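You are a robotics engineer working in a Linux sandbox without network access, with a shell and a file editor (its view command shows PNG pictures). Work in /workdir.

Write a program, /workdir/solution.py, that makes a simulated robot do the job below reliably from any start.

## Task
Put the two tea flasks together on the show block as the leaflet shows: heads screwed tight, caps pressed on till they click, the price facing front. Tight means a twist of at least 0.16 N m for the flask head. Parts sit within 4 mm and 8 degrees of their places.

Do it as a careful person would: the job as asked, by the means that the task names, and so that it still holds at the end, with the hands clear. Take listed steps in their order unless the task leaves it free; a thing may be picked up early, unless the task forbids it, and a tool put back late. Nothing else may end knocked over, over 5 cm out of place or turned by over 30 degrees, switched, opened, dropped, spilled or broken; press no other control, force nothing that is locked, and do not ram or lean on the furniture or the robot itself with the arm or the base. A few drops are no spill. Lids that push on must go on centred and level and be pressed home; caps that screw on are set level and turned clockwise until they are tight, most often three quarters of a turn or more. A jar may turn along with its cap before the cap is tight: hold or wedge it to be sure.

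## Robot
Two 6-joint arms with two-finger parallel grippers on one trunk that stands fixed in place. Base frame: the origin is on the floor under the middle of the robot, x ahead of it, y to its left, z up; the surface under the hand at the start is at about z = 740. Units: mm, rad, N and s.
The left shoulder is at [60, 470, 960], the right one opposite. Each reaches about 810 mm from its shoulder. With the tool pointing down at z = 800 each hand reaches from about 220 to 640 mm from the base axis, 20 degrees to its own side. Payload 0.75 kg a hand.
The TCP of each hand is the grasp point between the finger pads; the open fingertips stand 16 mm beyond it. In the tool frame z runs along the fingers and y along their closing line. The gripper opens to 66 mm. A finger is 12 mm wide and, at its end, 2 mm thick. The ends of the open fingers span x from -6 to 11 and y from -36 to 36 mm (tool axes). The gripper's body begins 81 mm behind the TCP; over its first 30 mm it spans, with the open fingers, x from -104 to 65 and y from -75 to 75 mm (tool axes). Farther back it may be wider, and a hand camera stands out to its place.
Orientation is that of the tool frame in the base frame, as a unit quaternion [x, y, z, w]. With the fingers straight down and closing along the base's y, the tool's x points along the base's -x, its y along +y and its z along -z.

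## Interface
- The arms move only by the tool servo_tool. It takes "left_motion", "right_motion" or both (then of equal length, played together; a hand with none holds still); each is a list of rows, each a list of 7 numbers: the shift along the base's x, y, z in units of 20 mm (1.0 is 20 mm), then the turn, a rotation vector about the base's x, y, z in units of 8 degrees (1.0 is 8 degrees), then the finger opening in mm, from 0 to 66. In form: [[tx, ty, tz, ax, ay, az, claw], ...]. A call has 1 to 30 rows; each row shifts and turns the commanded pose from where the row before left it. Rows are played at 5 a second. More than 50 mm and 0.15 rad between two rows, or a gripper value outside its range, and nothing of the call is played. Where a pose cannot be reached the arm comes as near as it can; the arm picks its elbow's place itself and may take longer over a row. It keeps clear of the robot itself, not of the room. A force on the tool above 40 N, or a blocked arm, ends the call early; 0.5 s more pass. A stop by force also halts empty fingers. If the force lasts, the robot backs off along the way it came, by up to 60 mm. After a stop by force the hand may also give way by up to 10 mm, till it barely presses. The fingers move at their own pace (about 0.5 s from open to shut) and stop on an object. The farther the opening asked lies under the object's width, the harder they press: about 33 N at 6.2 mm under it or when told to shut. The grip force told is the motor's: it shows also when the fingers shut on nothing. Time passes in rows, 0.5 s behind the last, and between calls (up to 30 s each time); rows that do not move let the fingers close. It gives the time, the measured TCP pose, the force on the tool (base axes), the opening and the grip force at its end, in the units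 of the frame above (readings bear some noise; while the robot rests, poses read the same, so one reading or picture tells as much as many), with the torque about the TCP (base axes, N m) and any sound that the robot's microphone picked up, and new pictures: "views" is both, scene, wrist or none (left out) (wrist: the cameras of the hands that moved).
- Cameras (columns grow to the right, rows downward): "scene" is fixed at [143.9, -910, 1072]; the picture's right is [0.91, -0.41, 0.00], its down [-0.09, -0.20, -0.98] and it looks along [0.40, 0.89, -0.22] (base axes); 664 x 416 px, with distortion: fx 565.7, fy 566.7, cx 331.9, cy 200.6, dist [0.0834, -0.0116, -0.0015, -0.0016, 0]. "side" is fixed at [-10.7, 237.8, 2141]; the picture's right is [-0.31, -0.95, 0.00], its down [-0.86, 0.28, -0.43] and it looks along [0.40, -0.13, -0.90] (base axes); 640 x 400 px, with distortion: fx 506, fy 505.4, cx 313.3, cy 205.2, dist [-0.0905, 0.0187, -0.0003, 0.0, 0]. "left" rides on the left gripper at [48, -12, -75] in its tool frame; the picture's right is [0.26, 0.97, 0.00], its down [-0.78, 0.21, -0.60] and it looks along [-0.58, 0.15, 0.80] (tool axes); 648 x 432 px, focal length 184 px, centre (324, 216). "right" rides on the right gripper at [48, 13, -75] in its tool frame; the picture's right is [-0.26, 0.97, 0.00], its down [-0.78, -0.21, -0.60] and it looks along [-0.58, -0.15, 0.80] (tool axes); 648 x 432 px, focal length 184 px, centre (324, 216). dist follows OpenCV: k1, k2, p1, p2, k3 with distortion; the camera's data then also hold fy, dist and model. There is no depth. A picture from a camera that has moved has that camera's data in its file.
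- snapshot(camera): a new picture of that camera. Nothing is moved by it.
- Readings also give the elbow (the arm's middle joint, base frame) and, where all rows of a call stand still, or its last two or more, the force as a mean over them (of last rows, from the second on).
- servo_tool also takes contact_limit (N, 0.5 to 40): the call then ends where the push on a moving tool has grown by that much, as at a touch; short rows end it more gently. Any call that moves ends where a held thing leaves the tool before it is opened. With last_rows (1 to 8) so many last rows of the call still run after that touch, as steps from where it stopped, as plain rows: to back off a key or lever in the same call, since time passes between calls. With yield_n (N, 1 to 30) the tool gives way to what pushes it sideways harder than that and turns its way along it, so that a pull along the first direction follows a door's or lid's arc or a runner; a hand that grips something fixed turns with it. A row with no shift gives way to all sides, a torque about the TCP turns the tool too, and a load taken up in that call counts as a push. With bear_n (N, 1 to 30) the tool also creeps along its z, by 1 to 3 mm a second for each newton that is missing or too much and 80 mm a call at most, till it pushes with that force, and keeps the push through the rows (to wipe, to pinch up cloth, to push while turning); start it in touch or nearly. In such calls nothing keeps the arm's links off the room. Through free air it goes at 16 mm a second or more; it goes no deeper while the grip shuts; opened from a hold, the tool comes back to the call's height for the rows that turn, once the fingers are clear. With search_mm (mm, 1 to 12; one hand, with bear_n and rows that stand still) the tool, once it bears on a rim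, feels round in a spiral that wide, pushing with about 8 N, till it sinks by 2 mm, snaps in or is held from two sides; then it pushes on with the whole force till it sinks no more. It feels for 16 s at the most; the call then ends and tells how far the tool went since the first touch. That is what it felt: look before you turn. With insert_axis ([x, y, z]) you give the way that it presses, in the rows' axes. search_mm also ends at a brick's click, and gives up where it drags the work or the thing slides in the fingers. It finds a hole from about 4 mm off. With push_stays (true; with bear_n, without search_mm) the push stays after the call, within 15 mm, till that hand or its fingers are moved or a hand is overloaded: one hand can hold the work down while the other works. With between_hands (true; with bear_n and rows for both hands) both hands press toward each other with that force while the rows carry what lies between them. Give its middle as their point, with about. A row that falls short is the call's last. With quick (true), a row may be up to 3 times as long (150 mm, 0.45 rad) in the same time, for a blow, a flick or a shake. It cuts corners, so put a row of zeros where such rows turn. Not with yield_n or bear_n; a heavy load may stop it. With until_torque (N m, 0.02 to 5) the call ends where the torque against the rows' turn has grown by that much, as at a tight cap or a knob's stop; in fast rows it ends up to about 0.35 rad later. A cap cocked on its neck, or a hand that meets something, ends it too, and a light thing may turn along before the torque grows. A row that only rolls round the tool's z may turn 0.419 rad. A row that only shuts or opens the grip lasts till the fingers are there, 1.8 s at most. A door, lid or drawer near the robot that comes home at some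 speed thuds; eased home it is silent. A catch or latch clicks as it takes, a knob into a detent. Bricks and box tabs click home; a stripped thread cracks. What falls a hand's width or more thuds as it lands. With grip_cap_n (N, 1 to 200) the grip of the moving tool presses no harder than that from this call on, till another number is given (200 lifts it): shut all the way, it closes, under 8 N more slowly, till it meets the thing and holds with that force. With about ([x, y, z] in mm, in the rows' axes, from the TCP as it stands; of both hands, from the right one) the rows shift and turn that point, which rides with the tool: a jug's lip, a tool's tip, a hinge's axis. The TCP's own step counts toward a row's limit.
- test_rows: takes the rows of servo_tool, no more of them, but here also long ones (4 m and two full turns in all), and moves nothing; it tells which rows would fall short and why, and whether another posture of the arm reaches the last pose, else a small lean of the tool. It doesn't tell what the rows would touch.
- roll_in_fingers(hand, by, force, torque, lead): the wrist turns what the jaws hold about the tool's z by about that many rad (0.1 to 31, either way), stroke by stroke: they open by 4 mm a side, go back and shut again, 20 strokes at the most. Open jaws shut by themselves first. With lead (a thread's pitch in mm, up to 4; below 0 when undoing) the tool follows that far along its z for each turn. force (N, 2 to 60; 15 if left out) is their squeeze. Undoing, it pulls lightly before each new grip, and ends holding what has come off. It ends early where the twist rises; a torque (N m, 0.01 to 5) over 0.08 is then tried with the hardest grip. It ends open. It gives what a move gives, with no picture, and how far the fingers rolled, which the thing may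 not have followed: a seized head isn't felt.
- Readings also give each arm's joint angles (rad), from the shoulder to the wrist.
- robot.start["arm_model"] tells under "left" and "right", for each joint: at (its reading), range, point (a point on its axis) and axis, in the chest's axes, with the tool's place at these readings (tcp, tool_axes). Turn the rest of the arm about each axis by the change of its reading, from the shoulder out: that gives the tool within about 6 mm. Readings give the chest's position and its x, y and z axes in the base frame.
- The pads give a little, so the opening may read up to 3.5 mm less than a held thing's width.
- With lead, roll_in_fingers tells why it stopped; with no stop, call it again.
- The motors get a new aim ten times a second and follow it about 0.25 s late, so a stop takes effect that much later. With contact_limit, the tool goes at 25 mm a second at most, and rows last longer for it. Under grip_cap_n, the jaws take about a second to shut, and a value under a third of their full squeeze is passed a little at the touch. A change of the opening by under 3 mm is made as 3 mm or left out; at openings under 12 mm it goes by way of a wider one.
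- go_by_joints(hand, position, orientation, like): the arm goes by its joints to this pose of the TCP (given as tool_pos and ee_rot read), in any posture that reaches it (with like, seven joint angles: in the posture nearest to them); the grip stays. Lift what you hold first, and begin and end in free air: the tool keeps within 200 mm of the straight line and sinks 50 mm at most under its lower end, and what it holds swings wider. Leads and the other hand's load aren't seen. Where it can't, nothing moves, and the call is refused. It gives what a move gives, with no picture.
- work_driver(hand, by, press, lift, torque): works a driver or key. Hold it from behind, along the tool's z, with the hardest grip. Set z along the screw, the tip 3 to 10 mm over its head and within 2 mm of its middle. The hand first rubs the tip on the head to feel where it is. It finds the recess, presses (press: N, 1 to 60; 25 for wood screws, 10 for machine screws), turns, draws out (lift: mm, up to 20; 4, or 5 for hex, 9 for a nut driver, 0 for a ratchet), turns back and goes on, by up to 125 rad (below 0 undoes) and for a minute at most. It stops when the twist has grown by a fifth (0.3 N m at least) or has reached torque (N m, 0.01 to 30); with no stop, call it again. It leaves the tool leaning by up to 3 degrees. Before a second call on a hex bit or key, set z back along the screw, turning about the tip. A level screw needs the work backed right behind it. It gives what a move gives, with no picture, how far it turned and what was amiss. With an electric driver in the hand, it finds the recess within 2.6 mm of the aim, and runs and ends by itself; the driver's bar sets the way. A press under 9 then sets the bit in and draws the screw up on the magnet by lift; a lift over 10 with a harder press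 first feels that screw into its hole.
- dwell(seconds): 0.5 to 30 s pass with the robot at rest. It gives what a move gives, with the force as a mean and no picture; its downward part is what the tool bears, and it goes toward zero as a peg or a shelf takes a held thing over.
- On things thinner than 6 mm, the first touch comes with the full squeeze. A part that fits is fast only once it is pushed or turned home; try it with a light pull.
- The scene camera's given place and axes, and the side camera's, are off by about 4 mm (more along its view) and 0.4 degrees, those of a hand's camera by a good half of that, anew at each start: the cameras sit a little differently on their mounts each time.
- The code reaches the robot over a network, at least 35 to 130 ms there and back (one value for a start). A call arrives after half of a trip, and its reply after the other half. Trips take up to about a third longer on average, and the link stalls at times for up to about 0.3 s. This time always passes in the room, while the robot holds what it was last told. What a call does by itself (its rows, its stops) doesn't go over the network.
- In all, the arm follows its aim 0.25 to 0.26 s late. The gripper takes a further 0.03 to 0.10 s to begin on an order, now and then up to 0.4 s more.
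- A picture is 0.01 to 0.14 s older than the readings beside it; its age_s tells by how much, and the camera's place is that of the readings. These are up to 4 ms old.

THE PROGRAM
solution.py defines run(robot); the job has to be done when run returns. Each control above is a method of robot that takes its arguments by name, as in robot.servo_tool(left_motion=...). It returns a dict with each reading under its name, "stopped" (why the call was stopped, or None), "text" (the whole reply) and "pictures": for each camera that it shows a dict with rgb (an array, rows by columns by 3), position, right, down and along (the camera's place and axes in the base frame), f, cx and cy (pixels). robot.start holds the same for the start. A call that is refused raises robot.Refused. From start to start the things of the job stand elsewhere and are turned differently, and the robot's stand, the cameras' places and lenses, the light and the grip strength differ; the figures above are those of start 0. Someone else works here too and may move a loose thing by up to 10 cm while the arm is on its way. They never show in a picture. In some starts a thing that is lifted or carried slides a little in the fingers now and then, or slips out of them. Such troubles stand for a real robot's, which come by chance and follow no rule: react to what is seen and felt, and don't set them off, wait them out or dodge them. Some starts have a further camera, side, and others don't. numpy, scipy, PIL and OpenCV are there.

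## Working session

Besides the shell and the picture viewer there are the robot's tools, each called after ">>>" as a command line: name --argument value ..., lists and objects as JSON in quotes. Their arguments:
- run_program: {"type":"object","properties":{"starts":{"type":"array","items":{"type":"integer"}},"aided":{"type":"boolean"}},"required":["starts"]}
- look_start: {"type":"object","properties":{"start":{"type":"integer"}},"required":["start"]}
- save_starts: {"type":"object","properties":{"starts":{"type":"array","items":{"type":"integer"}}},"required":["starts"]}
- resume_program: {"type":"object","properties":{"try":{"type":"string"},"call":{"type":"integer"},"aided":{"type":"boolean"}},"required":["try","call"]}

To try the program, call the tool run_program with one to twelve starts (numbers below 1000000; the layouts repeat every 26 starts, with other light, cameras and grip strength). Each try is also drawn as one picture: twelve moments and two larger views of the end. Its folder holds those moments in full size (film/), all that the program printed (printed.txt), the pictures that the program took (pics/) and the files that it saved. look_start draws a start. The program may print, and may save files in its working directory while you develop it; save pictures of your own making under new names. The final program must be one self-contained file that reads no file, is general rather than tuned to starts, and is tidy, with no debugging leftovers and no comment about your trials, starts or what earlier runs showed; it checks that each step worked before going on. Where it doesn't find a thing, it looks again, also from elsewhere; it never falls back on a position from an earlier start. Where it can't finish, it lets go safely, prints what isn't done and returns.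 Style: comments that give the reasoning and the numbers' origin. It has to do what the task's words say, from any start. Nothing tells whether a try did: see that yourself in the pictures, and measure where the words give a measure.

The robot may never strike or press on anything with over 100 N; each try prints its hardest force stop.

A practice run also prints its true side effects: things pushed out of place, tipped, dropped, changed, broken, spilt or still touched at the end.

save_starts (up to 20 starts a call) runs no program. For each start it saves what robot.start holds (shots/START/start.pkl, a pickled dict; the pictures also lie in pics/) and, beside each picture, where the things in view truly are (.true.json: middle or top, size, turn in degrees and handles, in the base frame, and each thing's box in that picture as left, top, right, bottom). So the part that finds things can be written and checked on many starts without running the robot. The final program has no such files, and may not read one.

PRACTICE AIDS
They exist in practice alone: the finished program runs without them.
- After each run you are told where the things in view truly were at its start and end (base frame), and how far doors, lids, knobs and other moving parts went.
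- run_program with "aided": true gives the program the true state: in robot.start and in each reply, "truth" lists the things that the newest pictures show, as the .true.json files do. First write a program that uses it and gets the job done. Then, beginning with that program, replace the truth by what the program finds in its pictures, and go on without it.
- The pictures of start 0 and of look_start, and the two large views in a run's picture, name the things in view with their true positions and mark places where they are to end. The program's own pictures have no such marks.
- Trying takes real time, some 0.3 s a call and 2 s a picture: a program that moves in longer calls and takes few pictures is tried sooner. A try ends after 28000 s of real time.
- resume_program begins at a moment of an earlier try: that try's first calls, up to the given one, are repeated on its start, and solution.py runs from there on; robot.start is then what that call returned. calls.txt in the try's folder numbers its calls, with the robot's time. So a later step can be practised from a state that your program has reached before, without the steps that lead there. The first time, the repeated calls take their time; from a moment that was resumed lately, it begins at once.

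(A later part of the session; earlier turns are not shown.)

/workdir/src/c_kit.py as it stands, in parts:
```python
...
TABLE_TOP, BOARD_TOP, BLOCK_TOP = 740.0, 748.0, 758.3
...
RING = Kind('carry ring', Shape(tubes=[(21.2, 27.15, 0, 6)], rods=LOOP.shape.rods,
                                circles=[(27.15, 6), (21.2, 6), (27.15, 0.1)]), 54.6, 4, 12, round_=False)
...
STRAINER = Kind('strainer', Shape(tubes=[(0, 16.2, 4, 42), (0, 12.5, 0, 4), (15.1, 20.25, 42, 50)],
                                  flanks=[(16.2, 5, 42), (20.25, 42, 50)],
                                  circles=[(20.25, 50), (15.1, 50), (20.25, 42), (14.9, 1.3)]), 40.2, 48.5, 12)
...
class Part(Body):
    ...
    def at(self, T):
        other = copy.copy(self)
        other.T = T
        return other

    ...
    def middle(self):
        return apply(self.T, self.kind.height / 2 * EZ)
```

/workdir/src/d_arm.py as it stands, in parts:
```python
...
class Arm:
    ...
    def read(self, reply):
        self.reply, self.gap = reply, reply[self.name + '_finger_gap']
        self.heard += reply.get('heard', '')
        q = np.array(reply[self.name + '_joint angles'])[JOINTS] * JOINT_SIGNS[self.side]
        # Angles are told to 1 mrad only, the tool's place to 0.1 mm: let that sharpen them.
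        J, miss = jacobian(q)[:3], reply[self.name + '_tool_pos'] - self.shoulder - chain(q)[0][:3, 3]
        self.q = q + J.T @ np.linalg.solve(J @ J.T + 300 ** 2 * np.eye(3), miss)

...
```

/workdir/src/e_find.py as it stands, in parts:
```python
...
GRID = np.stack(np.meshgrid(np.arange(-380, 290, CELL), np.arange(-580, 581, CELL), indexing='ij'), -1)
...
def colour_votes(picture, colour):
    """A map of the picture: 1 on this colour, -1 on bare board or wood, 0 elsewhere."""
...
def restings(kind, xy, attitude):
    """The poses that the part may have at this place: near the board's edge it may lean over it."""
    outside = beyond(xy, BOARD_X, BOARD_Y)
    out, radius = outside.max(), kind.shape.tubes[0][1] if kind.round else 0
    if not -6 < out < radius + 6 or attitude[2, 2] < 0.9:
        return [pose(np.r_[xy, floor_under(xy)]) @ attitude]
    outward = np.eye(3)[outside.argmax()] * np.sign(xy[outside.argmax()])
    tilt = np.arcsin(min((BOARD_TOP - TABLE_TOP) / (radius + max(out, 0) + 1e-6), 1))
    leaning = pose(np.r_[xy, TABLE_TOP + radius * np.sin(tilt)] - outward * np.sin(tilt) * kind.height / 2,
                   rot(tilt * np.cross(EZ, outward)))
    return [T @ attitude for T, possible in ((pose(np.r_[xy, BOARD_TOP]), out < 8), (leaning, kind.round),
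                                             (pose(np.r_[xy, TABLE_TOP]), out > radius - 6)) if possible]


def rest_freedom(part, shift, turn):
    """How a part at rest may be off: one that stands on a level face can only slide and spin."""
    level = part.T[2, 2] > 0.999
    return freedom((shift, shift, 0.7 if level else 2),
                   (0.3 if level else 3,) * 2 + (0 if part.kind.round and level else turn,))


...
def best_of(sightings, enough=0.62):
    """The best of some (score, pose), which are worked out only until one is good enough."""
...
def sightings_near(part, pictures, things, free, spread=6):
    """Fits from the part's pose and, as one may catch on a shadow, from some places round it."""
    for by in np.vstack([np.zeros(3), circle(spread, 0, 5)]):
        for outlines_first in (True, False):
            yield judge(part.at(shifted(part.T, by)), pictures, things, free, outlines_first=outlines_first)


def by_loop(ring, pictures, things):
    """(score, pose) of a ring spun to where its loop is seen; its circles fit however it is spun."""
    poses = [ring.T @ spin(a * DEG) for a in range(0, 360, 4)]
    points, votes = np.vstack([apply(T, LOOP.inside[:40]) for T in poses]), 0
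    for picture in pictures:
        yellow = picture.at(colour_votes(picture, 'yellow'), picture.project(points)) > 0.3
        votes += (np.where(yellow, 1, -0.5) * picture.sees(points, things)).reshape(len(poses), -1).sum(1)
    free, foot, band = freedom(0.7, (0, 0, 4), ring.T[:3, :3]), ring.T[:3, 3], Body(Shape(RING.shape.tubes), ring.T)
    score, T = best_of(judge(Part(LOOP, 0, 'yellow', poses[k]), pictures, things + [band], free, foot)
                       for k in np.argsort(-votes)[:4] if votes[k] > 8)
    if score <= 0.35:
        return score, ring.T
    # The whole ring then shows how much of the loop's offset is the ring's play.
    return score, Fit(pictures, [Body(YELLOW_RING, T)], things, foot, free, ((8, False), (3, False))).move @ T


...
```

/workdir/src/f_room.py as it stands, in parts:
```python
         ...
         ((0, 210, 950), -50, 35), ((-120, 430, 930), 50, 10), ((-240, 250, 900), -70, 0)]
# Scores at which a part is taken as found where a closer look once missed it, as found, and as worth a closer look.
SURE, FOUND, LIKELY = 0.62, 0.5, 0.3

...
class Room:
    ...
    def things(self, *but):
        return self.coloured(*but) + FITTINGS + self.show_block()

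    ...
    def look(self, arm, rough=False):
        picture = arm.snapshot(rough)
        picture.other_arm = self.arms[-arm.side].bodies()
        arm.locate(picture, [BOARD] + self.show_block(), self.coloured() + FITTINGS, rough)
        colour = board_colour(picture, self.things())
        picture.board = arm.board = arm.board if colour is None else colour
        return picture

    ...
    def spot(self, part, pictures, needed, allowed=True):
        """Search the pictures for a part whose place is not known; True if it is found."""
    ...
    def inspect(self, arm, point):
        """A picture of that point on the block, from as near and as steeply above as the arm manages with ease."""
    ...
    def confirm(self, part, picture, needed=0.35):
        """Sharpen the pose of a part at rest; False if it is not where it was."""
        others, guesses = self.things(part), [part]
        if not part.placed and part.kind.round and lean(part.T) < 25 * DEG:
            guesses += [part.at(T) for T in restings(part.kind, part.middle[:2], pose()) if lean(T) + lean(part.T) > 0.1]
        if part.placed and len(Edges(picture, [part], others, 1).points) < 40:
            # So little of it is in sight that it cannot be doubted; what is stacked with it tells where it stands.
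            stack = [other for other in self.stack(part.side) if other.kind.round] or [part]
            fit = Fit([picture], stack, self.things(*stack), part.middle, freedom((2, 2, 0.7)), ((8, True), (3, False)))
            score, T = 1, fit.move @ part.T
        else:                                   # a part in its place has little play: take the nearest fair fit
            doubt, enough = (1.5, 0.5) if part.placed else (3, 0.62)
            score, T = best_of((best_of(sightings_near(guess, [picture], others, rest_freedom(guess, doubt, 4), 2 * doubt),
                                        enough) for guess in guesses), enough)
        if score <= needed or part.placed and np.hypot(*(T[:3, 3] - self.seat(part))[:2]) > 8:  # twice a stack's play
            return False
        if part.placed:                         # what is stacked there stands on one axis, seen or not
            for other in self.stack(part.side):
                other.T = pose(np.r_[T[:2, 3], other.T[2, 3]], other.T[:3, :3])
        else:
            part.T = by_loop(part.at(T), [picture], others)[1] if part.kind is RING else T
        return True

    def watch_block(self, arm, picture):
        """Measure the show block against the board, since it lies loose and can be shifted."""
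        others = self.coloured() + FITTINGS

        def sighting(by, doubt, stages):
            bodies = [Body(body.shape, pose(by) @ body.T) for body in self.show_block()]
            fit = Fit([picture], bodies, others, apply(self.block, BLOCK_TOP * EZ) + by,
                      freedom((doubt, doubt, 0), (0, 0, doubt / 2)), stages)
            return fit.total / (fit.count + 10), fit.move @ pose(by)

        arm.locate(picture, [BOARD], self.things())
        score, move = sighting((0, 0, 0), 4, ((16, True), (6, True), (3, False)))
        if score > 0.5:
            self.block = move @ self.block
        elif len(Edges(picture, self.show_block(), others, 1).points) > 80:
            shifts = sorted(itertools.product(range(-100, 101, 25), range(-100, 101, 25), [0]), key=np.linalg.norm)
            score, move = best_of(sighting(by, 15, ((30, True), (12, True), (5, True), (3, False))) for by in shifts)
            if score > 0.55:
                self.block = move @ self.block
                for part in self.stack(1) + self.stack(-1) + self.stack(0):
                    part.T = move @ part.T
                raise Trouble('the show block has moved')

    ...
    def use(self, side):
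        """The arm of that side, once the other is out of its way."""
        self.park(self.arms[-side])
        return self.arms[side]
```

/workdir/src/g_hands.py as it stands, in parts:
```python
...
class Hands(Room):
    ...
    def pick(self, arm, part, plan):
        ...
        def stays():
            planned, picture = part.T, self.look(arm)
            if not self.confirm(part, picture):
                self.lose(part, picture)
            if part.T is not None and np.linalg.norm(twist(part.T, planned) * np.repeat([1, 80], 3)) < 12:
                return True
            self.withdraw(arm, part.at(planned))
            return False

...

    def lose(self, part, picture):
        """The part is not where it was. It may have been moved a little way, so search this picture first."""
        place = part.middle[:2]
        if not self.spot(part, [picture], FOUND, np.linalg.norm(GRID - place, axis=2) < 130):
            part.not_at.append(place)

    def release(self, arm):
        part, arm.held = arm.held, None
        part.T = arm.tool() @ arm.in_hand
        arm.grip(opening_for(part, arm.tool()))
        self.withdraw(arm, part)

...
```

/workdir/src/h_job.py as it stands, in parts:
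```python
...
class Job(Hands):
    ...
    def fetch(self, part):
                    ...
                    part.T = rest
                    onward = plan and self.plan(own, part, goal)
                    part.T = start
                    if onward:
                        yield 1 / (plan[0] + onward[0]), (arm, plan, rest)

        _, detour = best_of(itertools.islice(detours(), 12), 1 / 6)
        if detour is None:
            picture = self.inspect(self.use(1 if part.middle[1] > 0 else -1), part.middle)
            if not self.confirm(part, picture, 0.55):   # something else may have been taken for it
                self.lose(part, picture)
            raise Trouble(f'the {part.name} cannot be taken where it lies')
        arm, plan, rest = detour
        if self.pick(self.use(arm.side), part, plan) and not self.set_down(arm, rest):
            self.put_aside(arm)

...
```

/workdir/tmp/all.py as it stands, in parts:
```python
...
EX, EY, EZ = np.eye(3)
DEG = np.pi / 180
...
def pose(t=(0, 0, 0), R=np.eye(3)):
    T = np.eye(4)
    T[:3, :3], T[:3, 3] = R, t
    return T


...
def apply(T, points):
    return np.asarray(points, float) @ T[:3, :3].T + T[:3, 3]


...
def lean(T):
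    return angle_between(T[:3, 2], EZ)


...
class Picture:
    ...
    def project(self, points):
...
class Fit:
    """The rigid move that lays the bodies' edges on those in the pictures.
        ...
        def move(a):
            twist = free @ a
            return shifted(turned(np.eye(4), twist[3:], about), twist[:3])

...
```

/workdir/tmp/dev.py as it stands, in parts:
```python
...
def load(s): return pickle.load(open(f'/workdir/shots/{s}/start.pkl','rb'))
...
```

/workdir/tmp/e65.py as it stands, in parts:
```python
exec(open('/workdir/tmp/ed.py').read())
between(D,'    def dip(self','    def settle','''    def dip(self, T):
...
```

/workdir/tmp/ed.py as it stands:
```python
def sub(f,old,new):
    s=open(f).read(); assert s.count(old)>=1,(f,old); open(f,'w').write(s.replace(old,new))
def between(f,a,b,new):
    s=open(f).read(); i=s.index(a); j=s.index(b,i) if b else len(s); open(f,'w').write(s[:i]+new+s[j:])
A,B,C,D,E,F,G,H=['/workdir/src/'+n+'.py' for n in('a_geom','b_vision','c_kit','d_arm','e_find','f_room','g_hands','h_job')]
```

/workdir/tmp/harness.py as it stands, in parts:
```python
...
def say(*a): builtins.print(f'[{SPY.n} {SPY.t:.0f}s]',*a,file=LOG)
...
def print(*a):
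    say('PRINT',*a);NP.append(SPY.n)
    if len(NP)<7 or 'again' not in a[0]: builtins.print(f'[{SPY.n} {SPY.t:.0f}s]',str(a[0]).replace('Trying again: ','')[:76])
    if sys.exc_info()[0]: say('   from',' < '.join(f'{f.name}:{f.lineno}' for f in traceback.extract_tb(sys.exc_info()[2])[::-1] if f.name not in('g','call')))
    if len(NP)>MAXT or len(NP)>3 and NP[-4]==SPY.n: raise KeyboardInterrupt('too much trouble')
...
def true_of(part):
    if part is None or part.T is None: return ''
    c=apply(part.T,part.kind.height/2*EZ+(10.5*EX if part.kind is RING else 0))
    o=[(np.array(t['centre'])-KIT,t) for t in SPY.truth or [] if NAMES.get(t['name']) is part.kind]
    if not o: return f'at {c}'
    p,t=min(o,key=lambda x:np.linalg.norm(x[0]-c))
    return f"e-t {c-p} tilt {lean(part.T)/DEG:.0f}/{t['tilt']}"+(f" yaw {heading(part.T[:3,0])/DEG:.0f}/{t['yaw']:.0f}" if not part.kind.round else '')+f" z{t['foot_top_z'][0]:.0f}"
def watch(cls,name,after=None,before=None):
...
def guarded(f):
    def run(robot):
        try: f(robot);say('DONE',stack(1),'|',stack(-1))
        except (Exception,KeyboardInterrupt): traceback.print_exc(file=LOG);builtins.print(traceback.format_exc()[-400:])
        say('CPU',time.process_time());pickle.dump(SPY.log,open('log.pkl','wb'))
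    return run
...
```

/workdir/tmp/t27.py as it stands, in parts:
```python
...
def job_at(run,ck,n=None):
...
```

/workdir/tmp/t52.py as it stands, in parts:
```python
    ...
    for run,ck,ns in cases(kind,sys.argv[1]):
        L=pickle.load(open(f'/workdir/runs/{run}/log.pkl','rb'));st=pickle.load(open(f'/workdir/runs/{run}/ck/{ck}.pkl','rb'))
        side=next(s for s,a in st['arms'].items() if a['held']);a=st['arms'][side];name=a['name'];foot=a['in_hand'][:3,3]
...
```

View /workdir/tmp/m.png

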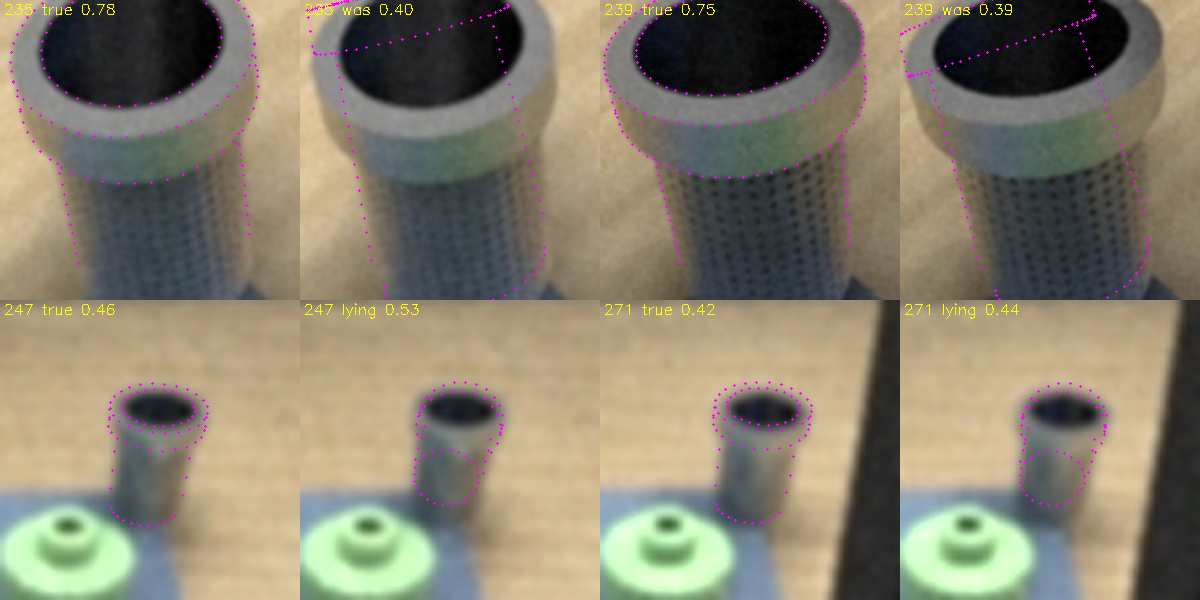

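```bash
cd /workdir; python3 - <<'E'
exec(open('/workdir/tmp/ed.py').read())
sub(E,'''    """The poses that the part may have at this place: near the board's edge it may lean over it."""''',
 '''    """The poses that the part may have at this place: near the board's edge a squat one may lean over it."""''')
sub(E,'''    return [T @ attitude for T, possible in ((pose(np.r_[xy, BOARD_TOP]), out < 8), (leaning, kind.round),
                                             (pose(np.r_[xy, TABLE_TOP]), out > radius - 6)) if possible]
''','''    options = ((pose(np.r_[xy, BOARD_TOP]), out < max(radius - 6, 8)), (leaning, kind.round and kind.height < kind.width),
               (pose(np.r_[xy, TABLE_TOP]), out > radius - 6))
    return [T @ attitude for T, possible in options if possible]
''')
sub(F,'''        """Sharpen the pose of a part at rest; False if it is not where it was."""''','''        """Sharpen the pose of a part at rest, and give its score; 0 if it is not where it was."""''')
sub(F,'''  # twice a stack's play
            return False
''','''  # twice a stack's play
            return 0
''')
sub(F,'''            part.T = by_loop(part.at(T), [picture], others)[1] if part.kind is RING else T
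        return True
''','''            part.T = by_loop(part.at(T), [picture], others)[1] if part.kind is RING else T
        return score

    def recheck(self, part, picture, needed=0.35):
        """Look at a loose part from nearby. Where it does not fit well, it may have been moved a little way or
        rest otherwise than it seemed from afar, so the picture is searched for a better pose."""
        place, score = part.middle[:2], self.confirm(part, picture, needed)
        seen, near = part.T if score else None, np.linalg.norm(GRID - place, axis=2) < 130
        if score < 0.55 and not self.spot(part, [picture], max(score + 0.05, FOUND), near):
            part.T = seen
            part.not_at += [] if score else [place]
''')
between(G,'    def lose(self, part, picture):','    def release','')
sub(G,'''            planned, picture = part.T, self.look(arm)
            if not self.confirm(part, picture):
                self.lose(part, picture)
''','''            planned = part.T
            self.recheck(part, self.look(arm))
''')
sub(H,'''            picture = self.inspect(self.use(1 if part.middle[1] > 0 else -1), part.middle)
            if not self.confirm(part, picture, 0.55):   # something else may have been taken for it
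                self.lose(part, picture)
''','''            picture = self.inspect(self.use(1 if part.middle[1] > 0 else -1), part.middle)
            self.recheck(part, picture, 0.55)   # something else may have been taken for it
''')
E
grep -n "lose\b" src/*.py; cat > tmp/t80.py <<'E'
exec(open('/workdir/tmp/t27.py').read())
for ck,n in ((231,235),(231,237),(231,239),(247,249),(247,251),(247,257),(261,263),(261,265),(261,268),(271,273),(271,275),(271,279),(285,287),(292,294),(292,296)):
    job=job_at('041_start221',ck,n);arm=job.arms[-1];p=job.parts[STRAINER,-1];was=p.T;p.not_at=[]
    pic=job.look(arm);t=time.time();c=job.confirm(copy.copy(p),pic);job.recheck(p,pic);t=time.time()-t
    tr=[x for x in job.truth if x['name']=='tea strainer' and x['centre'][1]<-200]
    q=copy.copy(p);q.T=pose((143.5,-421,748))
    print(n,f'confirm {c:.2f} {t:.0f}s',None if p.T is None else (p.middle.round(0),round(lean(p.T)/DEG)),[(np.array(x['centre'])-job.KIT,x['tilt']) for x in tr],f'true {job.confirm(q,pic):.2f}')
E
python3 tmp/t80.py
```

```text
src/c_kit.py:4:# The kit. All sizes were measured in close-up pictures. Places are given in the
src/f_room.py:29:    """Fingers down, then leaning by tilt toward the azimuth; they close across that direction."""
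src/g_hands.py:56:            if abs(slope) < 0.3 and upward < -0.2:              # the fingers close level, and come from above
235 confirm 0.39 1s (array([ 143., -421.,  772.]), 0) [(array([ 143.5, -421. ,  773. ]), 0)] true 0.54
237 confirm 0.45 2s (array([ 152., -424.,  771.]), 33) [(array([ 143.5, -421. ,  773. ]), 0)] true 0.76
239 confirm 0.39 2s (array([ 152., -424.,  770.]), 32) [(array([ 143.5, -421. ,  773. ]), 0)] true 0.74
249 confirm 0.37 2s (array([ 160., -426.,  756.]), 92) [(array([ 129.5, -422. ,  773. ]), 0)] true 0.00
251 confirm 0.44 2s (array([ 161., -433.,  754.]), 92) [(array([ 129.5, -422. ,  773. ]), 0)] true 0.00
257 confirm 0.46 2s (array([ 194., -451.,  757.]), 86) [(array([ 128.5, -423. ,  773. ]), 0)] true 0.00
263 confirm 0.45 2s (array([ 157., -434.,  755.]), 98) [(array([ 128.5, -424. ,  773. ]), 0)] true 0.00
265 confirm 0.48 2s (array([ 165., -436.,  755.]), 100) [(array([ 127.5, -424. ,  773. ]), 0)] true 0.00
268 confirm 0.37 3s None [(array([ 127.5, -424. ,  773. ]), 0)] true 0.00
273 confirm 0.35 3s (array([ 156., -437.,  754.]), 91) [(array([ 127.5, -424. ,  773. ]), 0)] true 0.00
275 confirm 0.42 2s (array([ 167., -432.,  756.]), 91) [(array([ 127.5, -424. ,  773. ]), 0)] true 0.00
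279 confirm 0.40 3s (array([ 167., -431.,  757.]), 91) [(array([ 127.5, -424. ,  773. ]), 0)] true 0.00
287 confirm 0.00 2s None [(array([  79.5, -473. ,  758. ]), 84)] true 0.00
294 confirm 0.46 1s (array([  80., -471.,  758.]), 85) [(array([  79.5, -473. ,  758. ]), 84)] true 0.00
296 confirm 0.48 1s (array([  80., -471.,  759.]), 84) [(array([  79.5, -473. ,  758. ]), 84)] true 0.00
```

```bash
cd /workdir; cat > tmp/t81.py <<'E'
exec(open('/workdir/tmp/t27.py').read())
_j=judge;LOGJ=[]
def judge(part,*a,**k):
    r=_j(part,*a,**k);LOGJ.append((part.middle,lean(part.T),r[0]));return r
ims=[]
for ck,n in ((231,237),(247,249),(247,251),(261,263),(245,247)):
    job=job_at('041_start221',ck,n);arm=job.arms[-1];p=job.parts[STRAINER,-1];p.not_at=[]
    pic=job.look(arm)
    tr=[np.array(x['centre'])-job.KIT for x in job.truth if x['name']=='tea strainer' and x['centre'][1]<-200][0]
    LOGJ.clear();job.spot(p,[pic],.5,np.linalg.norm(GRID-tr[:2],axis=2)<130)
    q=copy.copy(p);q.T=pose(tr-[0,0,25])
    print(n,'eye',(pic.eye-tr).round(),'standing tries',[((m-tr)[:2].round().tolist(),round(s,2)) for m,l,s in LOGJ if l<.1][:3],f'true {job.confirm(q,pic):.2f}')
    c=pic.project([tr])[0].astype(int);r=int(max(28,8000/np.linalg.norm(pic.eye-tr)))
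    cut=lambda im:cv2.resize(np.pad(im,((99,99),(99,99),(0,0)))[c[1]-r+99:c[1]+r+99,c[0]-r+99:c[0]+r+99],(250,250))[::-1,::-1]
    ims.append(np.vstack([cut(pic.rgb[...,::-1]),cut(np.repeat((colour_votes(pic,'steel')[...,None]*127+128).astype(np.uint8),3,2))]))
cv2.imwrite('tmp/m.png',np.hstack(ims).astype(np.uint8))
E
python3 tmp/t81.py
```

```text
237 eye [-57.  39.  79.] standing tries [([16.0, -15.0], np.float64(0.27)), ([17.0, -15.0], np.float64(0.29)), ([17.0, -15.0], np.float64(0.28))] true 0.76
249 eye [-57.  15.  85.] standing tries [([-34.0, -10.0], np.float64(0.17)), ([-34.0, -10.0], np.float64(0.17)), ([-34.0, -10.0], np.float64(0.16))] true 0.69
251 eye [-59.  17.  74.] standing tries [([-26.0, 2.0], np.float64(0.21)), ([-25.0, 1.0], np.float64(0.21)), ([-25.0, 1.0], np.float64(0.2))] true 0.73
263 eye [-58.  20.  76.] standing tries [([-24.0, -8.0], np.float64(0.21)), ([-24.0, -7.0], np.float64(0.2)), ([-24.0, -7.0], np.float64(0.21))] true 0.73
247 eye [-383.   81.  242.] standing tries [([14.0, -2.0], np.float64(0.38)), ([23.0, -5.0], np.float64(0.38)), ([23.0, -5.0], np.float64(0.38))] true 0.51
```

View /workdir/tmp/m.png

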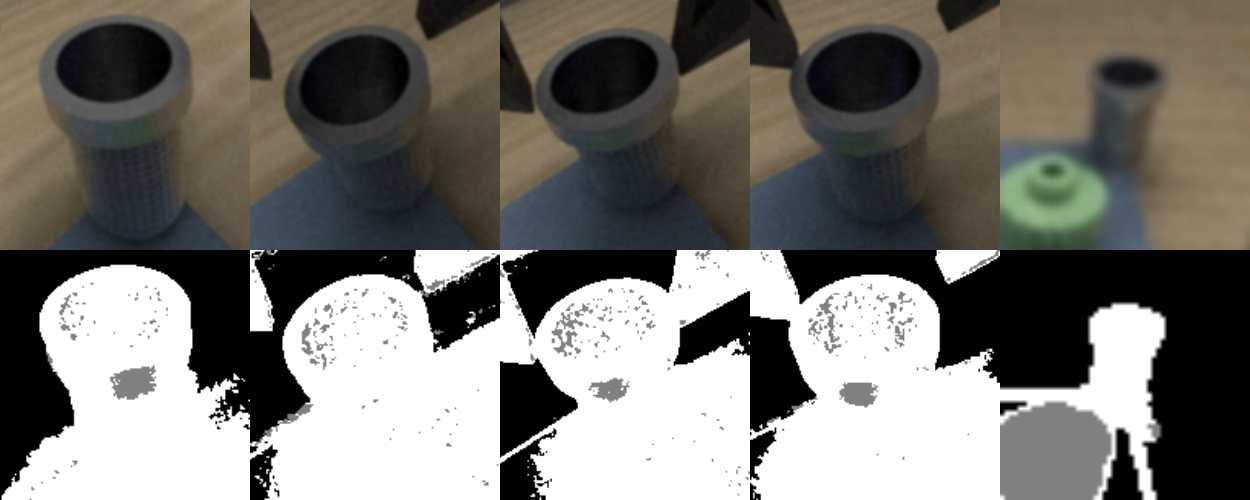

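```bash
cd /workdir; python3 - <<'E'
exec(open('/workdir/tmp/ed.py').read())
between(F,'    def recheck(self','    def watch_block','''    def recheck(self, part, picture, needed=0.35):
        """Look at a loose part from nearby. Where it does not fit well, it may have been moved a little way or
        rest otherwise than it seemed from afar, so the picture is searched for a better pose."""
        place, score = part.middle[:2], self.confirm(part, picture, needed)
        if score > GOOD:
            return
        seen, away, others = part.T if score else None, np.linalg.norm(GRID - place, axis=2), self.things(part)
        # The hand's shadow misleads the colour votes, so the nearest places are all tried, with the part upright.
        nearest = GRID[::2, ::2][away[::2, ::2] < 48 * part.kind.round]
        guesses = (part.at(T) for xy in nearest for T in restings(part.kind, xy, pose()))
        upright, part.T = best_of(judge(guess, [picture], others, rest_freedom(guess, 4, 4)) for guess in guesses)
        if upright < GOOD + 0.03 and not self.spot(part, [picture], max(score + 0.08, FOUND), away < 130):
            part.T = seen
            part.not_at += [] if score else [place]

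''')
sub(F,'''# Scores at which a part is taken as found where a closer look once missed it, as found, and as worth a closer look.
SURE, FOUND, LIKELY = 0.62, 0.5, 0.3''','''# Scores at which a part is taken as found where a closer look once missed it, as borne out by a closer look,
# as found, and as worth a closer look.
SURE, GOOD, FOUND, LIKELY = 0.62, 0.55, 0.5, 0.3''')
sub(H,'self.recheck(part, picture, 0.55)   #','self.recheck(part, picture, GOOD)   #')
E
cat > tmp/t82.py <<'E'
exec(open('/workdir/tmp/t27.py').read())
import re,multiprocessing as mp
cases=[];allsc=collections.defaultdict(list)
for f in sorted(glob.glob('runs/03[6-8]_start*/dev.txt')+glob.glob('runs/041_start*/dev.txt')):
    ck=None;picking=False
    for l in open(f):
        m=re.match(r'\[(\d+) \d+s\] == (.*?)  \[\]',l)
        if m: ck,name,picking=int(m[1]),m[2],True
        elif '==' in l or ' held' in l: picking=False
        m=re.match(r'\[(\d+) \d+s\]  rest (.*) (True|False) ([\d.]+)/\d+ e-t \[(.*?)\]',l)
        if m and picking and m[2]==name:
            e=np.linalg.norm(np.array(m[5].split(),float))
            if e<6: allsc[name.split()[-1]].append(float(m[4]))
            if float(m[4])<.56: cases.append((f.split('/')[1],ck,int(m[1]),name))
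for k,v in allsc.items(): print(k,len(v),np.percentile(v,[0,1,5,50]).round(2))
def one(c):
    run,ck,n,name=c
    try:
        job=job_at(run,ck,n);p=[p for p in job.parts.values() if p.name==name][0];p.not_at=[]
        log=pickle.load(open(f'runs/{run}/log.pkl','rb'));cam=[k['camera'] for m,nm,k,x in log if m==n][0]
        pic=job.look(job.arms[1 if cam=='left' else -1]);q=copy.copy(p);T0=p.T;c=job.confirm(p,pic);T1=p.T;p.T=T0
        t=time.process_time();job.recheck(p,pic);t=time.process_time()-t
        def err(T):
            if T is None: return None
            m=apply(T,p.kind.height/2*EZ+(10.5*EX if p.kind is RING else 0))
            return min(round(float(np.linalg.norm(np.array(x['centre'])-job.KIT-m))) for x in job.truth if x['name'].split()[-1]==name.split()[-1])
        return run[2:],n,name,round(c,2),err(T1) if c else None,err(p.T),round(t)
    except Exception as e: return run,n,name,repr(e)
print(len(cases))
with mp.Pool(6) as pool: res=pool.map(one,cases)
same=[r for r in res if len(r)>4 and r[4] is not None and r[4]==r[5] and r[4]<6]
print('kept right',len(same),'cpu max',max(r[6] for r in same))
for r in res:
    if r not in same: print(*r)
E
nproc; time python3 tmp/t82.py
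```

```text
2
boot 246 [0.44 0.66 0.7  0.8 ]
flask 265 [0.42 0.54 0.6  0.71]
ring 244 [0.   0.12 0.43 0.67]
strainer 270 [0.   0.   0.36 0.71]
head 174 [0.6  0.61 0.63 0.72]
cap 150 [0.52 0.58 0.71 0.78]
sign 69 [0.66 0.67 0.67 0.81]
126
kept right 86 cpu max 4
6_start137 239 right strainer 0 None None 3
7_start142 381 left flask 0.42 5 14 3
7_start144 693 left cap 0 None 1 2
7_start147 428 right head 0 None 2 2
7_start155 250 left strainer 0 None 1 2
8_start142 821 left strainer 0 None None 3
8_start142 851 left strainer 0 None None 4
8_start142 883 left strainer 0 None None 2
8_start142 915 left strainer 0 None None 3
8_start142 947 left strainer 0 None None 2
8_start142 979 left strainer 0 None None 3
8_start142 1011 left strainer 0 None None 4
8_start156 423 left strainer 0 None None 3
8_start156 607 left head 0 None None 3
8_start156 683 left flask 0 None 13 3
8_start156 685 left flask 0.43 6 7 3
8_start156 687 left flask 0.47 12 3 3
8_start156 736 left flask 0 None 22 3
8_start167 833 right boot 0 None None 2
8_start167 838 right boot 0 None None 2
8_start167 852 right boot 0.47 7 7 3
8_start167 855 right boot 0 None None 2
8_start167 874 right boot 0 None None 3
8_start167 878 right boot 0 None None 2
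8_start167 883 right boot 0 None None 2
8_start167 895 right boot 0 None 5 2
1_start221 205 left strainer 0 None None 3
1_start221 235 right strainer 0.4 9 1 1
1_start221 237 right strainer 0.37 9 1 1
1_start221 239 right strainer 0.39 9 1 2
1_start221 249 right strainer 0.37 35 2 0
1_start221 251 right strainer 0.45 39 1 0
1_start221 257 right strainer 0.44 44 44 4
1_start221 263 right strainer 0.43 35 35 4
1_start221 265 right strainer 0.41 43 43 4
1_start221 268 right strainer 0 None None 4
1_start221 273 right strainer 0.41 37 37 4
1_start221 275 right strainer 0.4 44 44 4
1_start221 279 right strainer 0.42 44 44 5
1_start221 287 right strainer 0 None None 4
real	2m5.212s
user	4m1.319s
sys	0m2.934s
```

```bash
cd /workdir; sed -i 's/< 48 \* part.kind.round/< 60 * part.kind.round/' src/f_room.py; (python3 tmp/t20.py 2>&1 | awk 'NF>2' | cut -c1-200) & (python3 tmp/t80.py | cut -c1-120); wait
```

```text
235 confirm 0.39 2s (array([ 143., -421.,  772.]), 0) [(array([ 143.5, -421. ,  773. ]), 0)] true 0.54
237 confirm 0.45 2s (array([ 143., -421.,  772.]), 0) [(array([ 143.5, -421. ,  773. ]), 0)] true 0.42
239 confirm 0.39 5s (array([ 142., -421.,  773.]), 0) [(array([ 143.5, -421. ,  773. ]), 0)] true 0.00
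249 confirm 0.37 1s (array([ 130., -422.,  772.]), 0) [(array([ 129.5, -422. ,  773. ]), 0)] true 0.00
251 confirm 0.44 1s (array([ 130., -422.,  772.]), 0) [(array([ 129.5, -422. ,  773. ]), 0)] true 0.00
257 confirm 0.46 6s (array([ 169., -424.,  755.]), 92) [(array([ 128.5, -423. ,  773. ]), 0)] true 0.00
263 confirm 0.45 5s (array([ 157., -434.,  755.]), 98) [(array([ 128.5, -424. ,  773. ]), 0)] true 0.00
265 confirm 0.48 7s (array([ 165., -436.,  755.]), 100) [(array([ 127.5, -424. ,  773. ]), 0)] true 0.00
268 confirm 0.37 8s None [(array([ 127.5, -424. ,  773. ]), 0)] true 0.00
273 confirm 0.35 7s (array([ 156., -437.,  754.]), 91) [(array([ 127.5, -424. ,  773. ]), 0)] true 0.00
275 confirm 0.42 7s (array([ 167., -432.,  756.]), 91) [(array([ 127.5, -424. ,  773. ]), 0)] true 0.00
279 confirm 0.40 8s (array([ 167., -431.,  757.]), 91) [(array([ 127.5, -424. ,  773. ]), 0)] true 0.00
287 confirm 0.00 6s None [(array([  79.5, -473. ,  758. ]), 84)] true 0.00
294 confirm 0.46 5s (array([  80., -471.,  758.]), 85) [(array([  79.5, -473. ,  758. ]), 84)] true 0.00
296 confirm 0.48 5s (array([  80., -471.,  759.]), 84) [(array([  79.5, -473. ,  758. ]), 84)] true 0.00
30 10s si0 41 ![ 366.9 -297.1   -9. ] t0/0
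31 14s si0 34 ![347.4 202.4  -8.1] t0/0
32 14s si0 34 ![396.   54.5  -8.3] t0/0
34 10s bo1 76 ![-0.4 -2.4  4.3] t16/16
36 21s si0 39 ![ 358.1 -193.3   -7.5] t0/0 st-1 58 ![-1.3 -0.2 -3. ] t85/85 h-4
37 24s fl-1 58 ![ 3.1 -0.2 -2.1] t1/0 bo1 70 ![1.2 1.2 0.5] t14/0 si0 39 ![ 347. -208.   -8.] t0/0
40 31s fl1 67 ![ 3.5  0.9 -1.7] t0/0 bo1 68 ![ 1.6  2.6 -2.4] t14/0
41 12s bo-1 79 ![ 1.7 -1.2 -3.1] t10/10 ri-1 48 ![374.1 125.3 -15.7] t0/0 si0 40 ![346.8 195.5  -7.7] t0/0
43 17s si0 31 ![398.1 192.   -7.7] t0/0 st1 62 ![ 178.8 -229.6  -14.2] t95/0 h77
45 25s fl1 57 ![ 3.   0.5 -1.6] t0/0 bo1 67 ![ 1.5  1.7 -3.9] t12/12 si0 33 ![331.3 197.2  -8.6] t0/0 st1 60 ![ 1.5  1.3 -3.2] t0/0
47 11s fl1 66 ![ 3.5  1.1 -2.2] t0/0
48 12s si0 44 ![ 345.  -193.2   -7.8] t0/0
```

```bash
cd /workdir; cat > tmp/t83.py <<'E'
exec(open('/workdir/tmp/t27.py').read())
for ck,n in ((231,235),(231,239),(247,249),(247,257),(261,263),(261,265),(271,273),(271,275),(271,279)):
    job=job_at('041_start221',ck,n);arm=job.arms[-1];p=job.parts[STRAINER,-1];pic=job.look(arm);others=job.things(p)
    tr=[np.array(x['centre'])-job.KIT for x in job.truth if x['name']=='tea strainer' and x['centre'][1]<-200][0]
    away=np.linalg.norm(GRID-p.middle[:2],axis=2);nearest=GRID[::2,::2][away[::2,::2]<60]
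    r=sorted((judge(g,[pic],others,rest_freedom(g,4,4)) for g in (p.at(T) for xy in nearest for T in restings(p.kind,xy,pose()))),key=lambda s:-s[0])
    g=p.at(pose(tr-[0,0,25]))
    print(n,round(np.linalg.norm(pic.eye-tr)),round(np.linalg.norm(p.middle[:2]-tr[:2])),'true',round(best_of(sightings_near(g,[pic],others,rest_freedom(g,3,4),3),1)[0],2),[(round(float(s),2),round(np.linalg.norm(T[:2,3]-tr[:2]))) for s,T in r[:5]])
E
python3 tmp/t83.py
```

```text
235 118 3 true 0.78 [(0.78, 0), (0.34, 4), (0.29, 23), (0.27, 10), (0.27, 13)]
239 85 3 true 0.75 [(0.59, 1), (0.36, 7), (0.35, 44), (0.35, 10), (0.35, 21)]
249 104 36 true 0.7 [(0.69, 0), (0.58, 0), (0.32, 18), (0.31, 13), (0.31, 22)]
257 72 37 true 0.66 [(0.37, 5), (0.36, 18), (0.35, 6), (0.35, 12), (0.35, 24)]
263 98 34 true 0.73 [(0.33, 35), (0.32, 7), (0.32, 6), (0.3, 29), (0.29, 20)]
265 89 35 true 0.76 [(0.35, 5), (0.33, 29), (0.33, 6), (0.32, 35), (0.32, 6)]
273 76 34 true 0.64 [(0.3, 22), (0.3, 29), (0.3, 21), (0.29, 23), (0.28, 21)]
275 64 34 true 0.61 [(0.35, 35), (0.33, 21), (0.33, 33), (0.32, 43), (0.32, 34)]
279 35 34 true 0.4 [(0.54, 32), (0.4, 6), (0.38, 7), (0.38, 35), (0.38, 22)]
```

```bash
cd /workdir; sed -n '/^class Edges/,$p' src/b_vision.py
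```

```text
class Edges:
    """The edges of some bodies that a picture should show, and the colour steps found across them."""

    def __init__(self, picture, bodies, others, reach, outlines_only=False, gap_px=3.0):
        self.picture, eye = picture, picture.eye
        points, tangents, steps, owners = [], [], [], []
        for k, body in enumerate(bodies):
            local = apply(np.linalg.inv(body.T), eye)
            p, t = body.shape.edges(local, max(1.0, gap_px * np.linalg.norm(local) / picture.f[0]))
            # An edge with the shape on just one side of it is part of the outline.
            side, far = 0.8 * unit(np.cross(t, p - local)), local + 3 * (p - local)
            inside = (body.shape.hides(far + 3 * side, local, 0).astype(int)
                      - body.shape.hides(far - 3 * side, local, 0))
            if not (body.shape.tubes or body.shape.solids):
                inside[:] = 1                   # bare lines are listed with the inside on their left
            keep = (inside != 0) if outlines_only else np.ones(len(p), bool)
            points.append(apply(body.T, p[keep]))
            tangents.append(t[keep] @ body.T[:3, :3].T)
            steps.append(inside[keep, None] * body.shape.step * np.linalg.det(body.T))
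            owners.append(np.full(keep.sum(), k))
        points, tangents, steps, owners = (np.concatenate(a) for a in (points, tangents, steps, owners))
        seen = picture.sees(points, others)
        for body in bodies:
            seen[seen] = ~body.hides(points[seen], eye)
        self.points, self.steps, self.owners = points[seen], steps[seen], owners[seen]
        self.uv = picture.project(self.points)
        along = unit(picture.project(self.points + 0.1 * tangents[seen]) - self.uv)
        self.normals = np.c_[-along[:, 1], along[:, 0]]
        self.search(along, reach)

    def search(self, along, reach):
        """Up to six colour steps within reach of each point, to a fraction of a pixel."""
        picture = self.picture
        s = np.arange(-reach - 2, reach + 2.1, 0.5 if reach < 8 else 1.0)
        k = int(round(1 / (s[1] - s[0])))
        uv = self.uv[:, None] + s[:, None] * self.normals[:, None]
        profile = sum(picture.at(picture.rgb, uv + d * along[:, None]) for d in (-1.2, 0, 1.2)) / 3
        # Differences of the plain values put an edge where it is; dividing by the brightness
        # a little farther off on both sides weighs it the same in light and in shade.
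        level = cv2.blur(profile, (6 * k + 1, 1))[:, k:-k] + 12 if len(uv) else profile[:, k:-k]
        change = (profile[:, 2 * k:] - profile[:, :-2 * k]) / level
        signed = self.steps.any(1)[:, None]
        strength = np.where(signed, (change * self.steps[:, None]).sum(2), np.linalg.norm(change, axis=2))
        before, here, after = strength[:, :-2], strength[:, 1:-1], strength[:, 2:]
        peak = (here > before) & (here >= after) & (here > 0.02) & picture.shows(uv[:, k + 1:-k - 1], 1)
        place = s[k + 1:-k - 1] + (after - before) / np.maximum(2 * here - before - after, 1e-6) / (2 * k)
        best = np.argsort(-np.where(peak, here, 0), axis=1)[:, :6]
        self.offsets = np.take_along_axis(place, best, 1)
        found = np.take_along_axis(np.where(peak, here, 0), best, 1)
        self.weights = found ** 2 / (found ** 2 + 0.1 ** 2)     # grain stays under 0.05, true edges pass 0.1

    def shift(self, move):
        return ((self.picture.project(apply(move, self.points)) - self.uv) * self.normals).sum(1)

    def pull(self, shift, sigma):
        """How sure each point is to have its edge nearby, and how far off that lies (pixels)."""
        miss = self.offsets - shift[:, None]
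        vote = self.weights * np.exp(-0.5 * (miss / sigma) ** 2)
        total = vote.sum(1)
        return total / (total + 0.15), (vote * miss).sum(1) / np.maximum(total, 1e-9)

    def support(self, shift=0.0, sigma=1.0):
        miss = self.offsets - np.reshape(shift, (-1, 1))
        return (self.weights * np.exp(-0.5 * (miss / sigma) ** 2)).max(1, initial=0)


def freedom(shift=(0, 0, 0), turn=(0, 0, 0), axes=np.eye(3)):
    """One column (shift, turn) for each way that a thing may be off, scaled to one sigma (mm, degrees)."""
    B = np.zeros((6, 6))
    B[:3, :3], B[3:, 3:] = axes * np.broadcast_to(shift, 3), axes * np.broadcast_to(turn, 3) * DEG
    return B[:, B.any(0)]


class Fit:
    """The rigid move that lays the bodies' edges on those in the pictures.

    stages are (search reach in pixels, outlines only). Each stage shares every point out
    among the steps found near it, with a window that narrows from round to round.
    """

    def __init__(self, pictures, bodies, others, about, free, stages=((6, False), (3, False)), start=None):
        def move(a):
            twist = free @ a
            return shifted(turned(np.eye(4), twist[3:], about), twist[:3])

        a = np.zeros(free.shape[1]) if start is None else np.array(start, float)
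        for reach, outlines_only in stages:
            placed = [Body(b.shape, move(a) @ b.T) for b in bodies]
            self.edges = [Edges(p, placed, others, reach, outlines_only) for p in pictures]
            back = inv(move(a))
            shifts = [e.shift(np.eye(4)) for e in self.edges]
            slopes = [np.stack([e.shift(move(a + 0.01 * d) @ back) / 0.01 for d in np.eye(len(a))], 1)
                      for e in self.edges]
            for sigma in np.geomspace(reach / 2, max(0.6, reach / 10), 8):
                info, gradient = np.eye(len(a)), -a
                for e, shift, J in zip(self.edges, shifts, slopes):
                    sure, miss = e.pull(shift, sigma)
                    # Neighbouring points err together, so each counts as if twice as noisy.
                    w = sure / (2 * sigma) ** 2
                    info, gradient = info + (J.T * w) @ J, gradient + J.T @ (w * miss)
                a = a + np.linalg.solve(info, gradient)
                shifts = [e.shift(move(a) @ back) for e in self.edges]
        self.move, self.a, self.doubt = move(a), a, np.linalg.inv(info)
        self.covariance = free @ self.doubt @ free.T
        self.supports = [e.support(shift) for e, shift in zip(self.edges, shifts)]
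        self.count = sum(len(s) for s in self.supports)
        self.total = sum(s.sum() for s in self.supports)
        self.support = self.total / max(self.count, 1)
```

```bash
cd /workdir; cat > tmp/t83.py <<'E'
exec(open('/workdir/tmp/t27.py').read())
for ck,n in ((231,235),(231,239),(247,249),(247,257),(261,263),(261,265),(271,273),(271,275),(271,279)):
    job=job_at('041_start221',ck,n);arm=job.arms[-1];p=job.parts[STRAINER,-1];pic=job.look(arm);others=job.things(p)
    tr=[np.array(x['centre'])-job.KIT for x in job.truth if x['name']=='tea strainer' and x['centre'][1]<-200][0]
    away=np.linalg.norm(GRID-p.middle[:2],axis=2);nearest=GRID[::2,::2][away[::2,::2]<50];out=[]
    for stage in ((16,True),(16,False),(24,True),(24,False)):
        def j(g):
            f=Fit([pic],[g],others,g.middle,rest_freedom(g,6,4),(stage,))
            return judge(g.at(f.move@g.T),[pic],others,rest_freedom(g,3,4),outlines_first=False)
        r=[(s,np.linalg.norm(T[:2,3]-tr[:2])) for s,T in (j(p.at(T)) for xy in nearest for T in restings(p.kind,xy,pose()))]
        out.append(f"{sum(s>.58 and e<3 for s,e in r)}|{max(s for s,e in r if e>5):.2f}")
    print(n,*out)
E
time python3 tmp/t83.py
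```

```text
235 2|0.32 1|0.34 4|0.35 4|0.36
239 1|0.38 1|0.38 1|0.38 1|0.38
249 2|0.34 1|0.35 3|0.34 1|0.34
257 0|0.36 0|0.35 1|0.38 1|0.39
263 1|0.34 0|0.33 4|0.33 2|0.33
265 1|0.34 0|0.35 3|0.35 2|0.36
273 0|0.31 0|0.32 0|0.31 0|0.31
275 0|0.34 0|0.34 0|0.37 0|0.35
279 0|0.64 0|0.65 0|0.62 0|0.61
real	1m47.421s
user	1m46.338s
sys	0m0.122s
```

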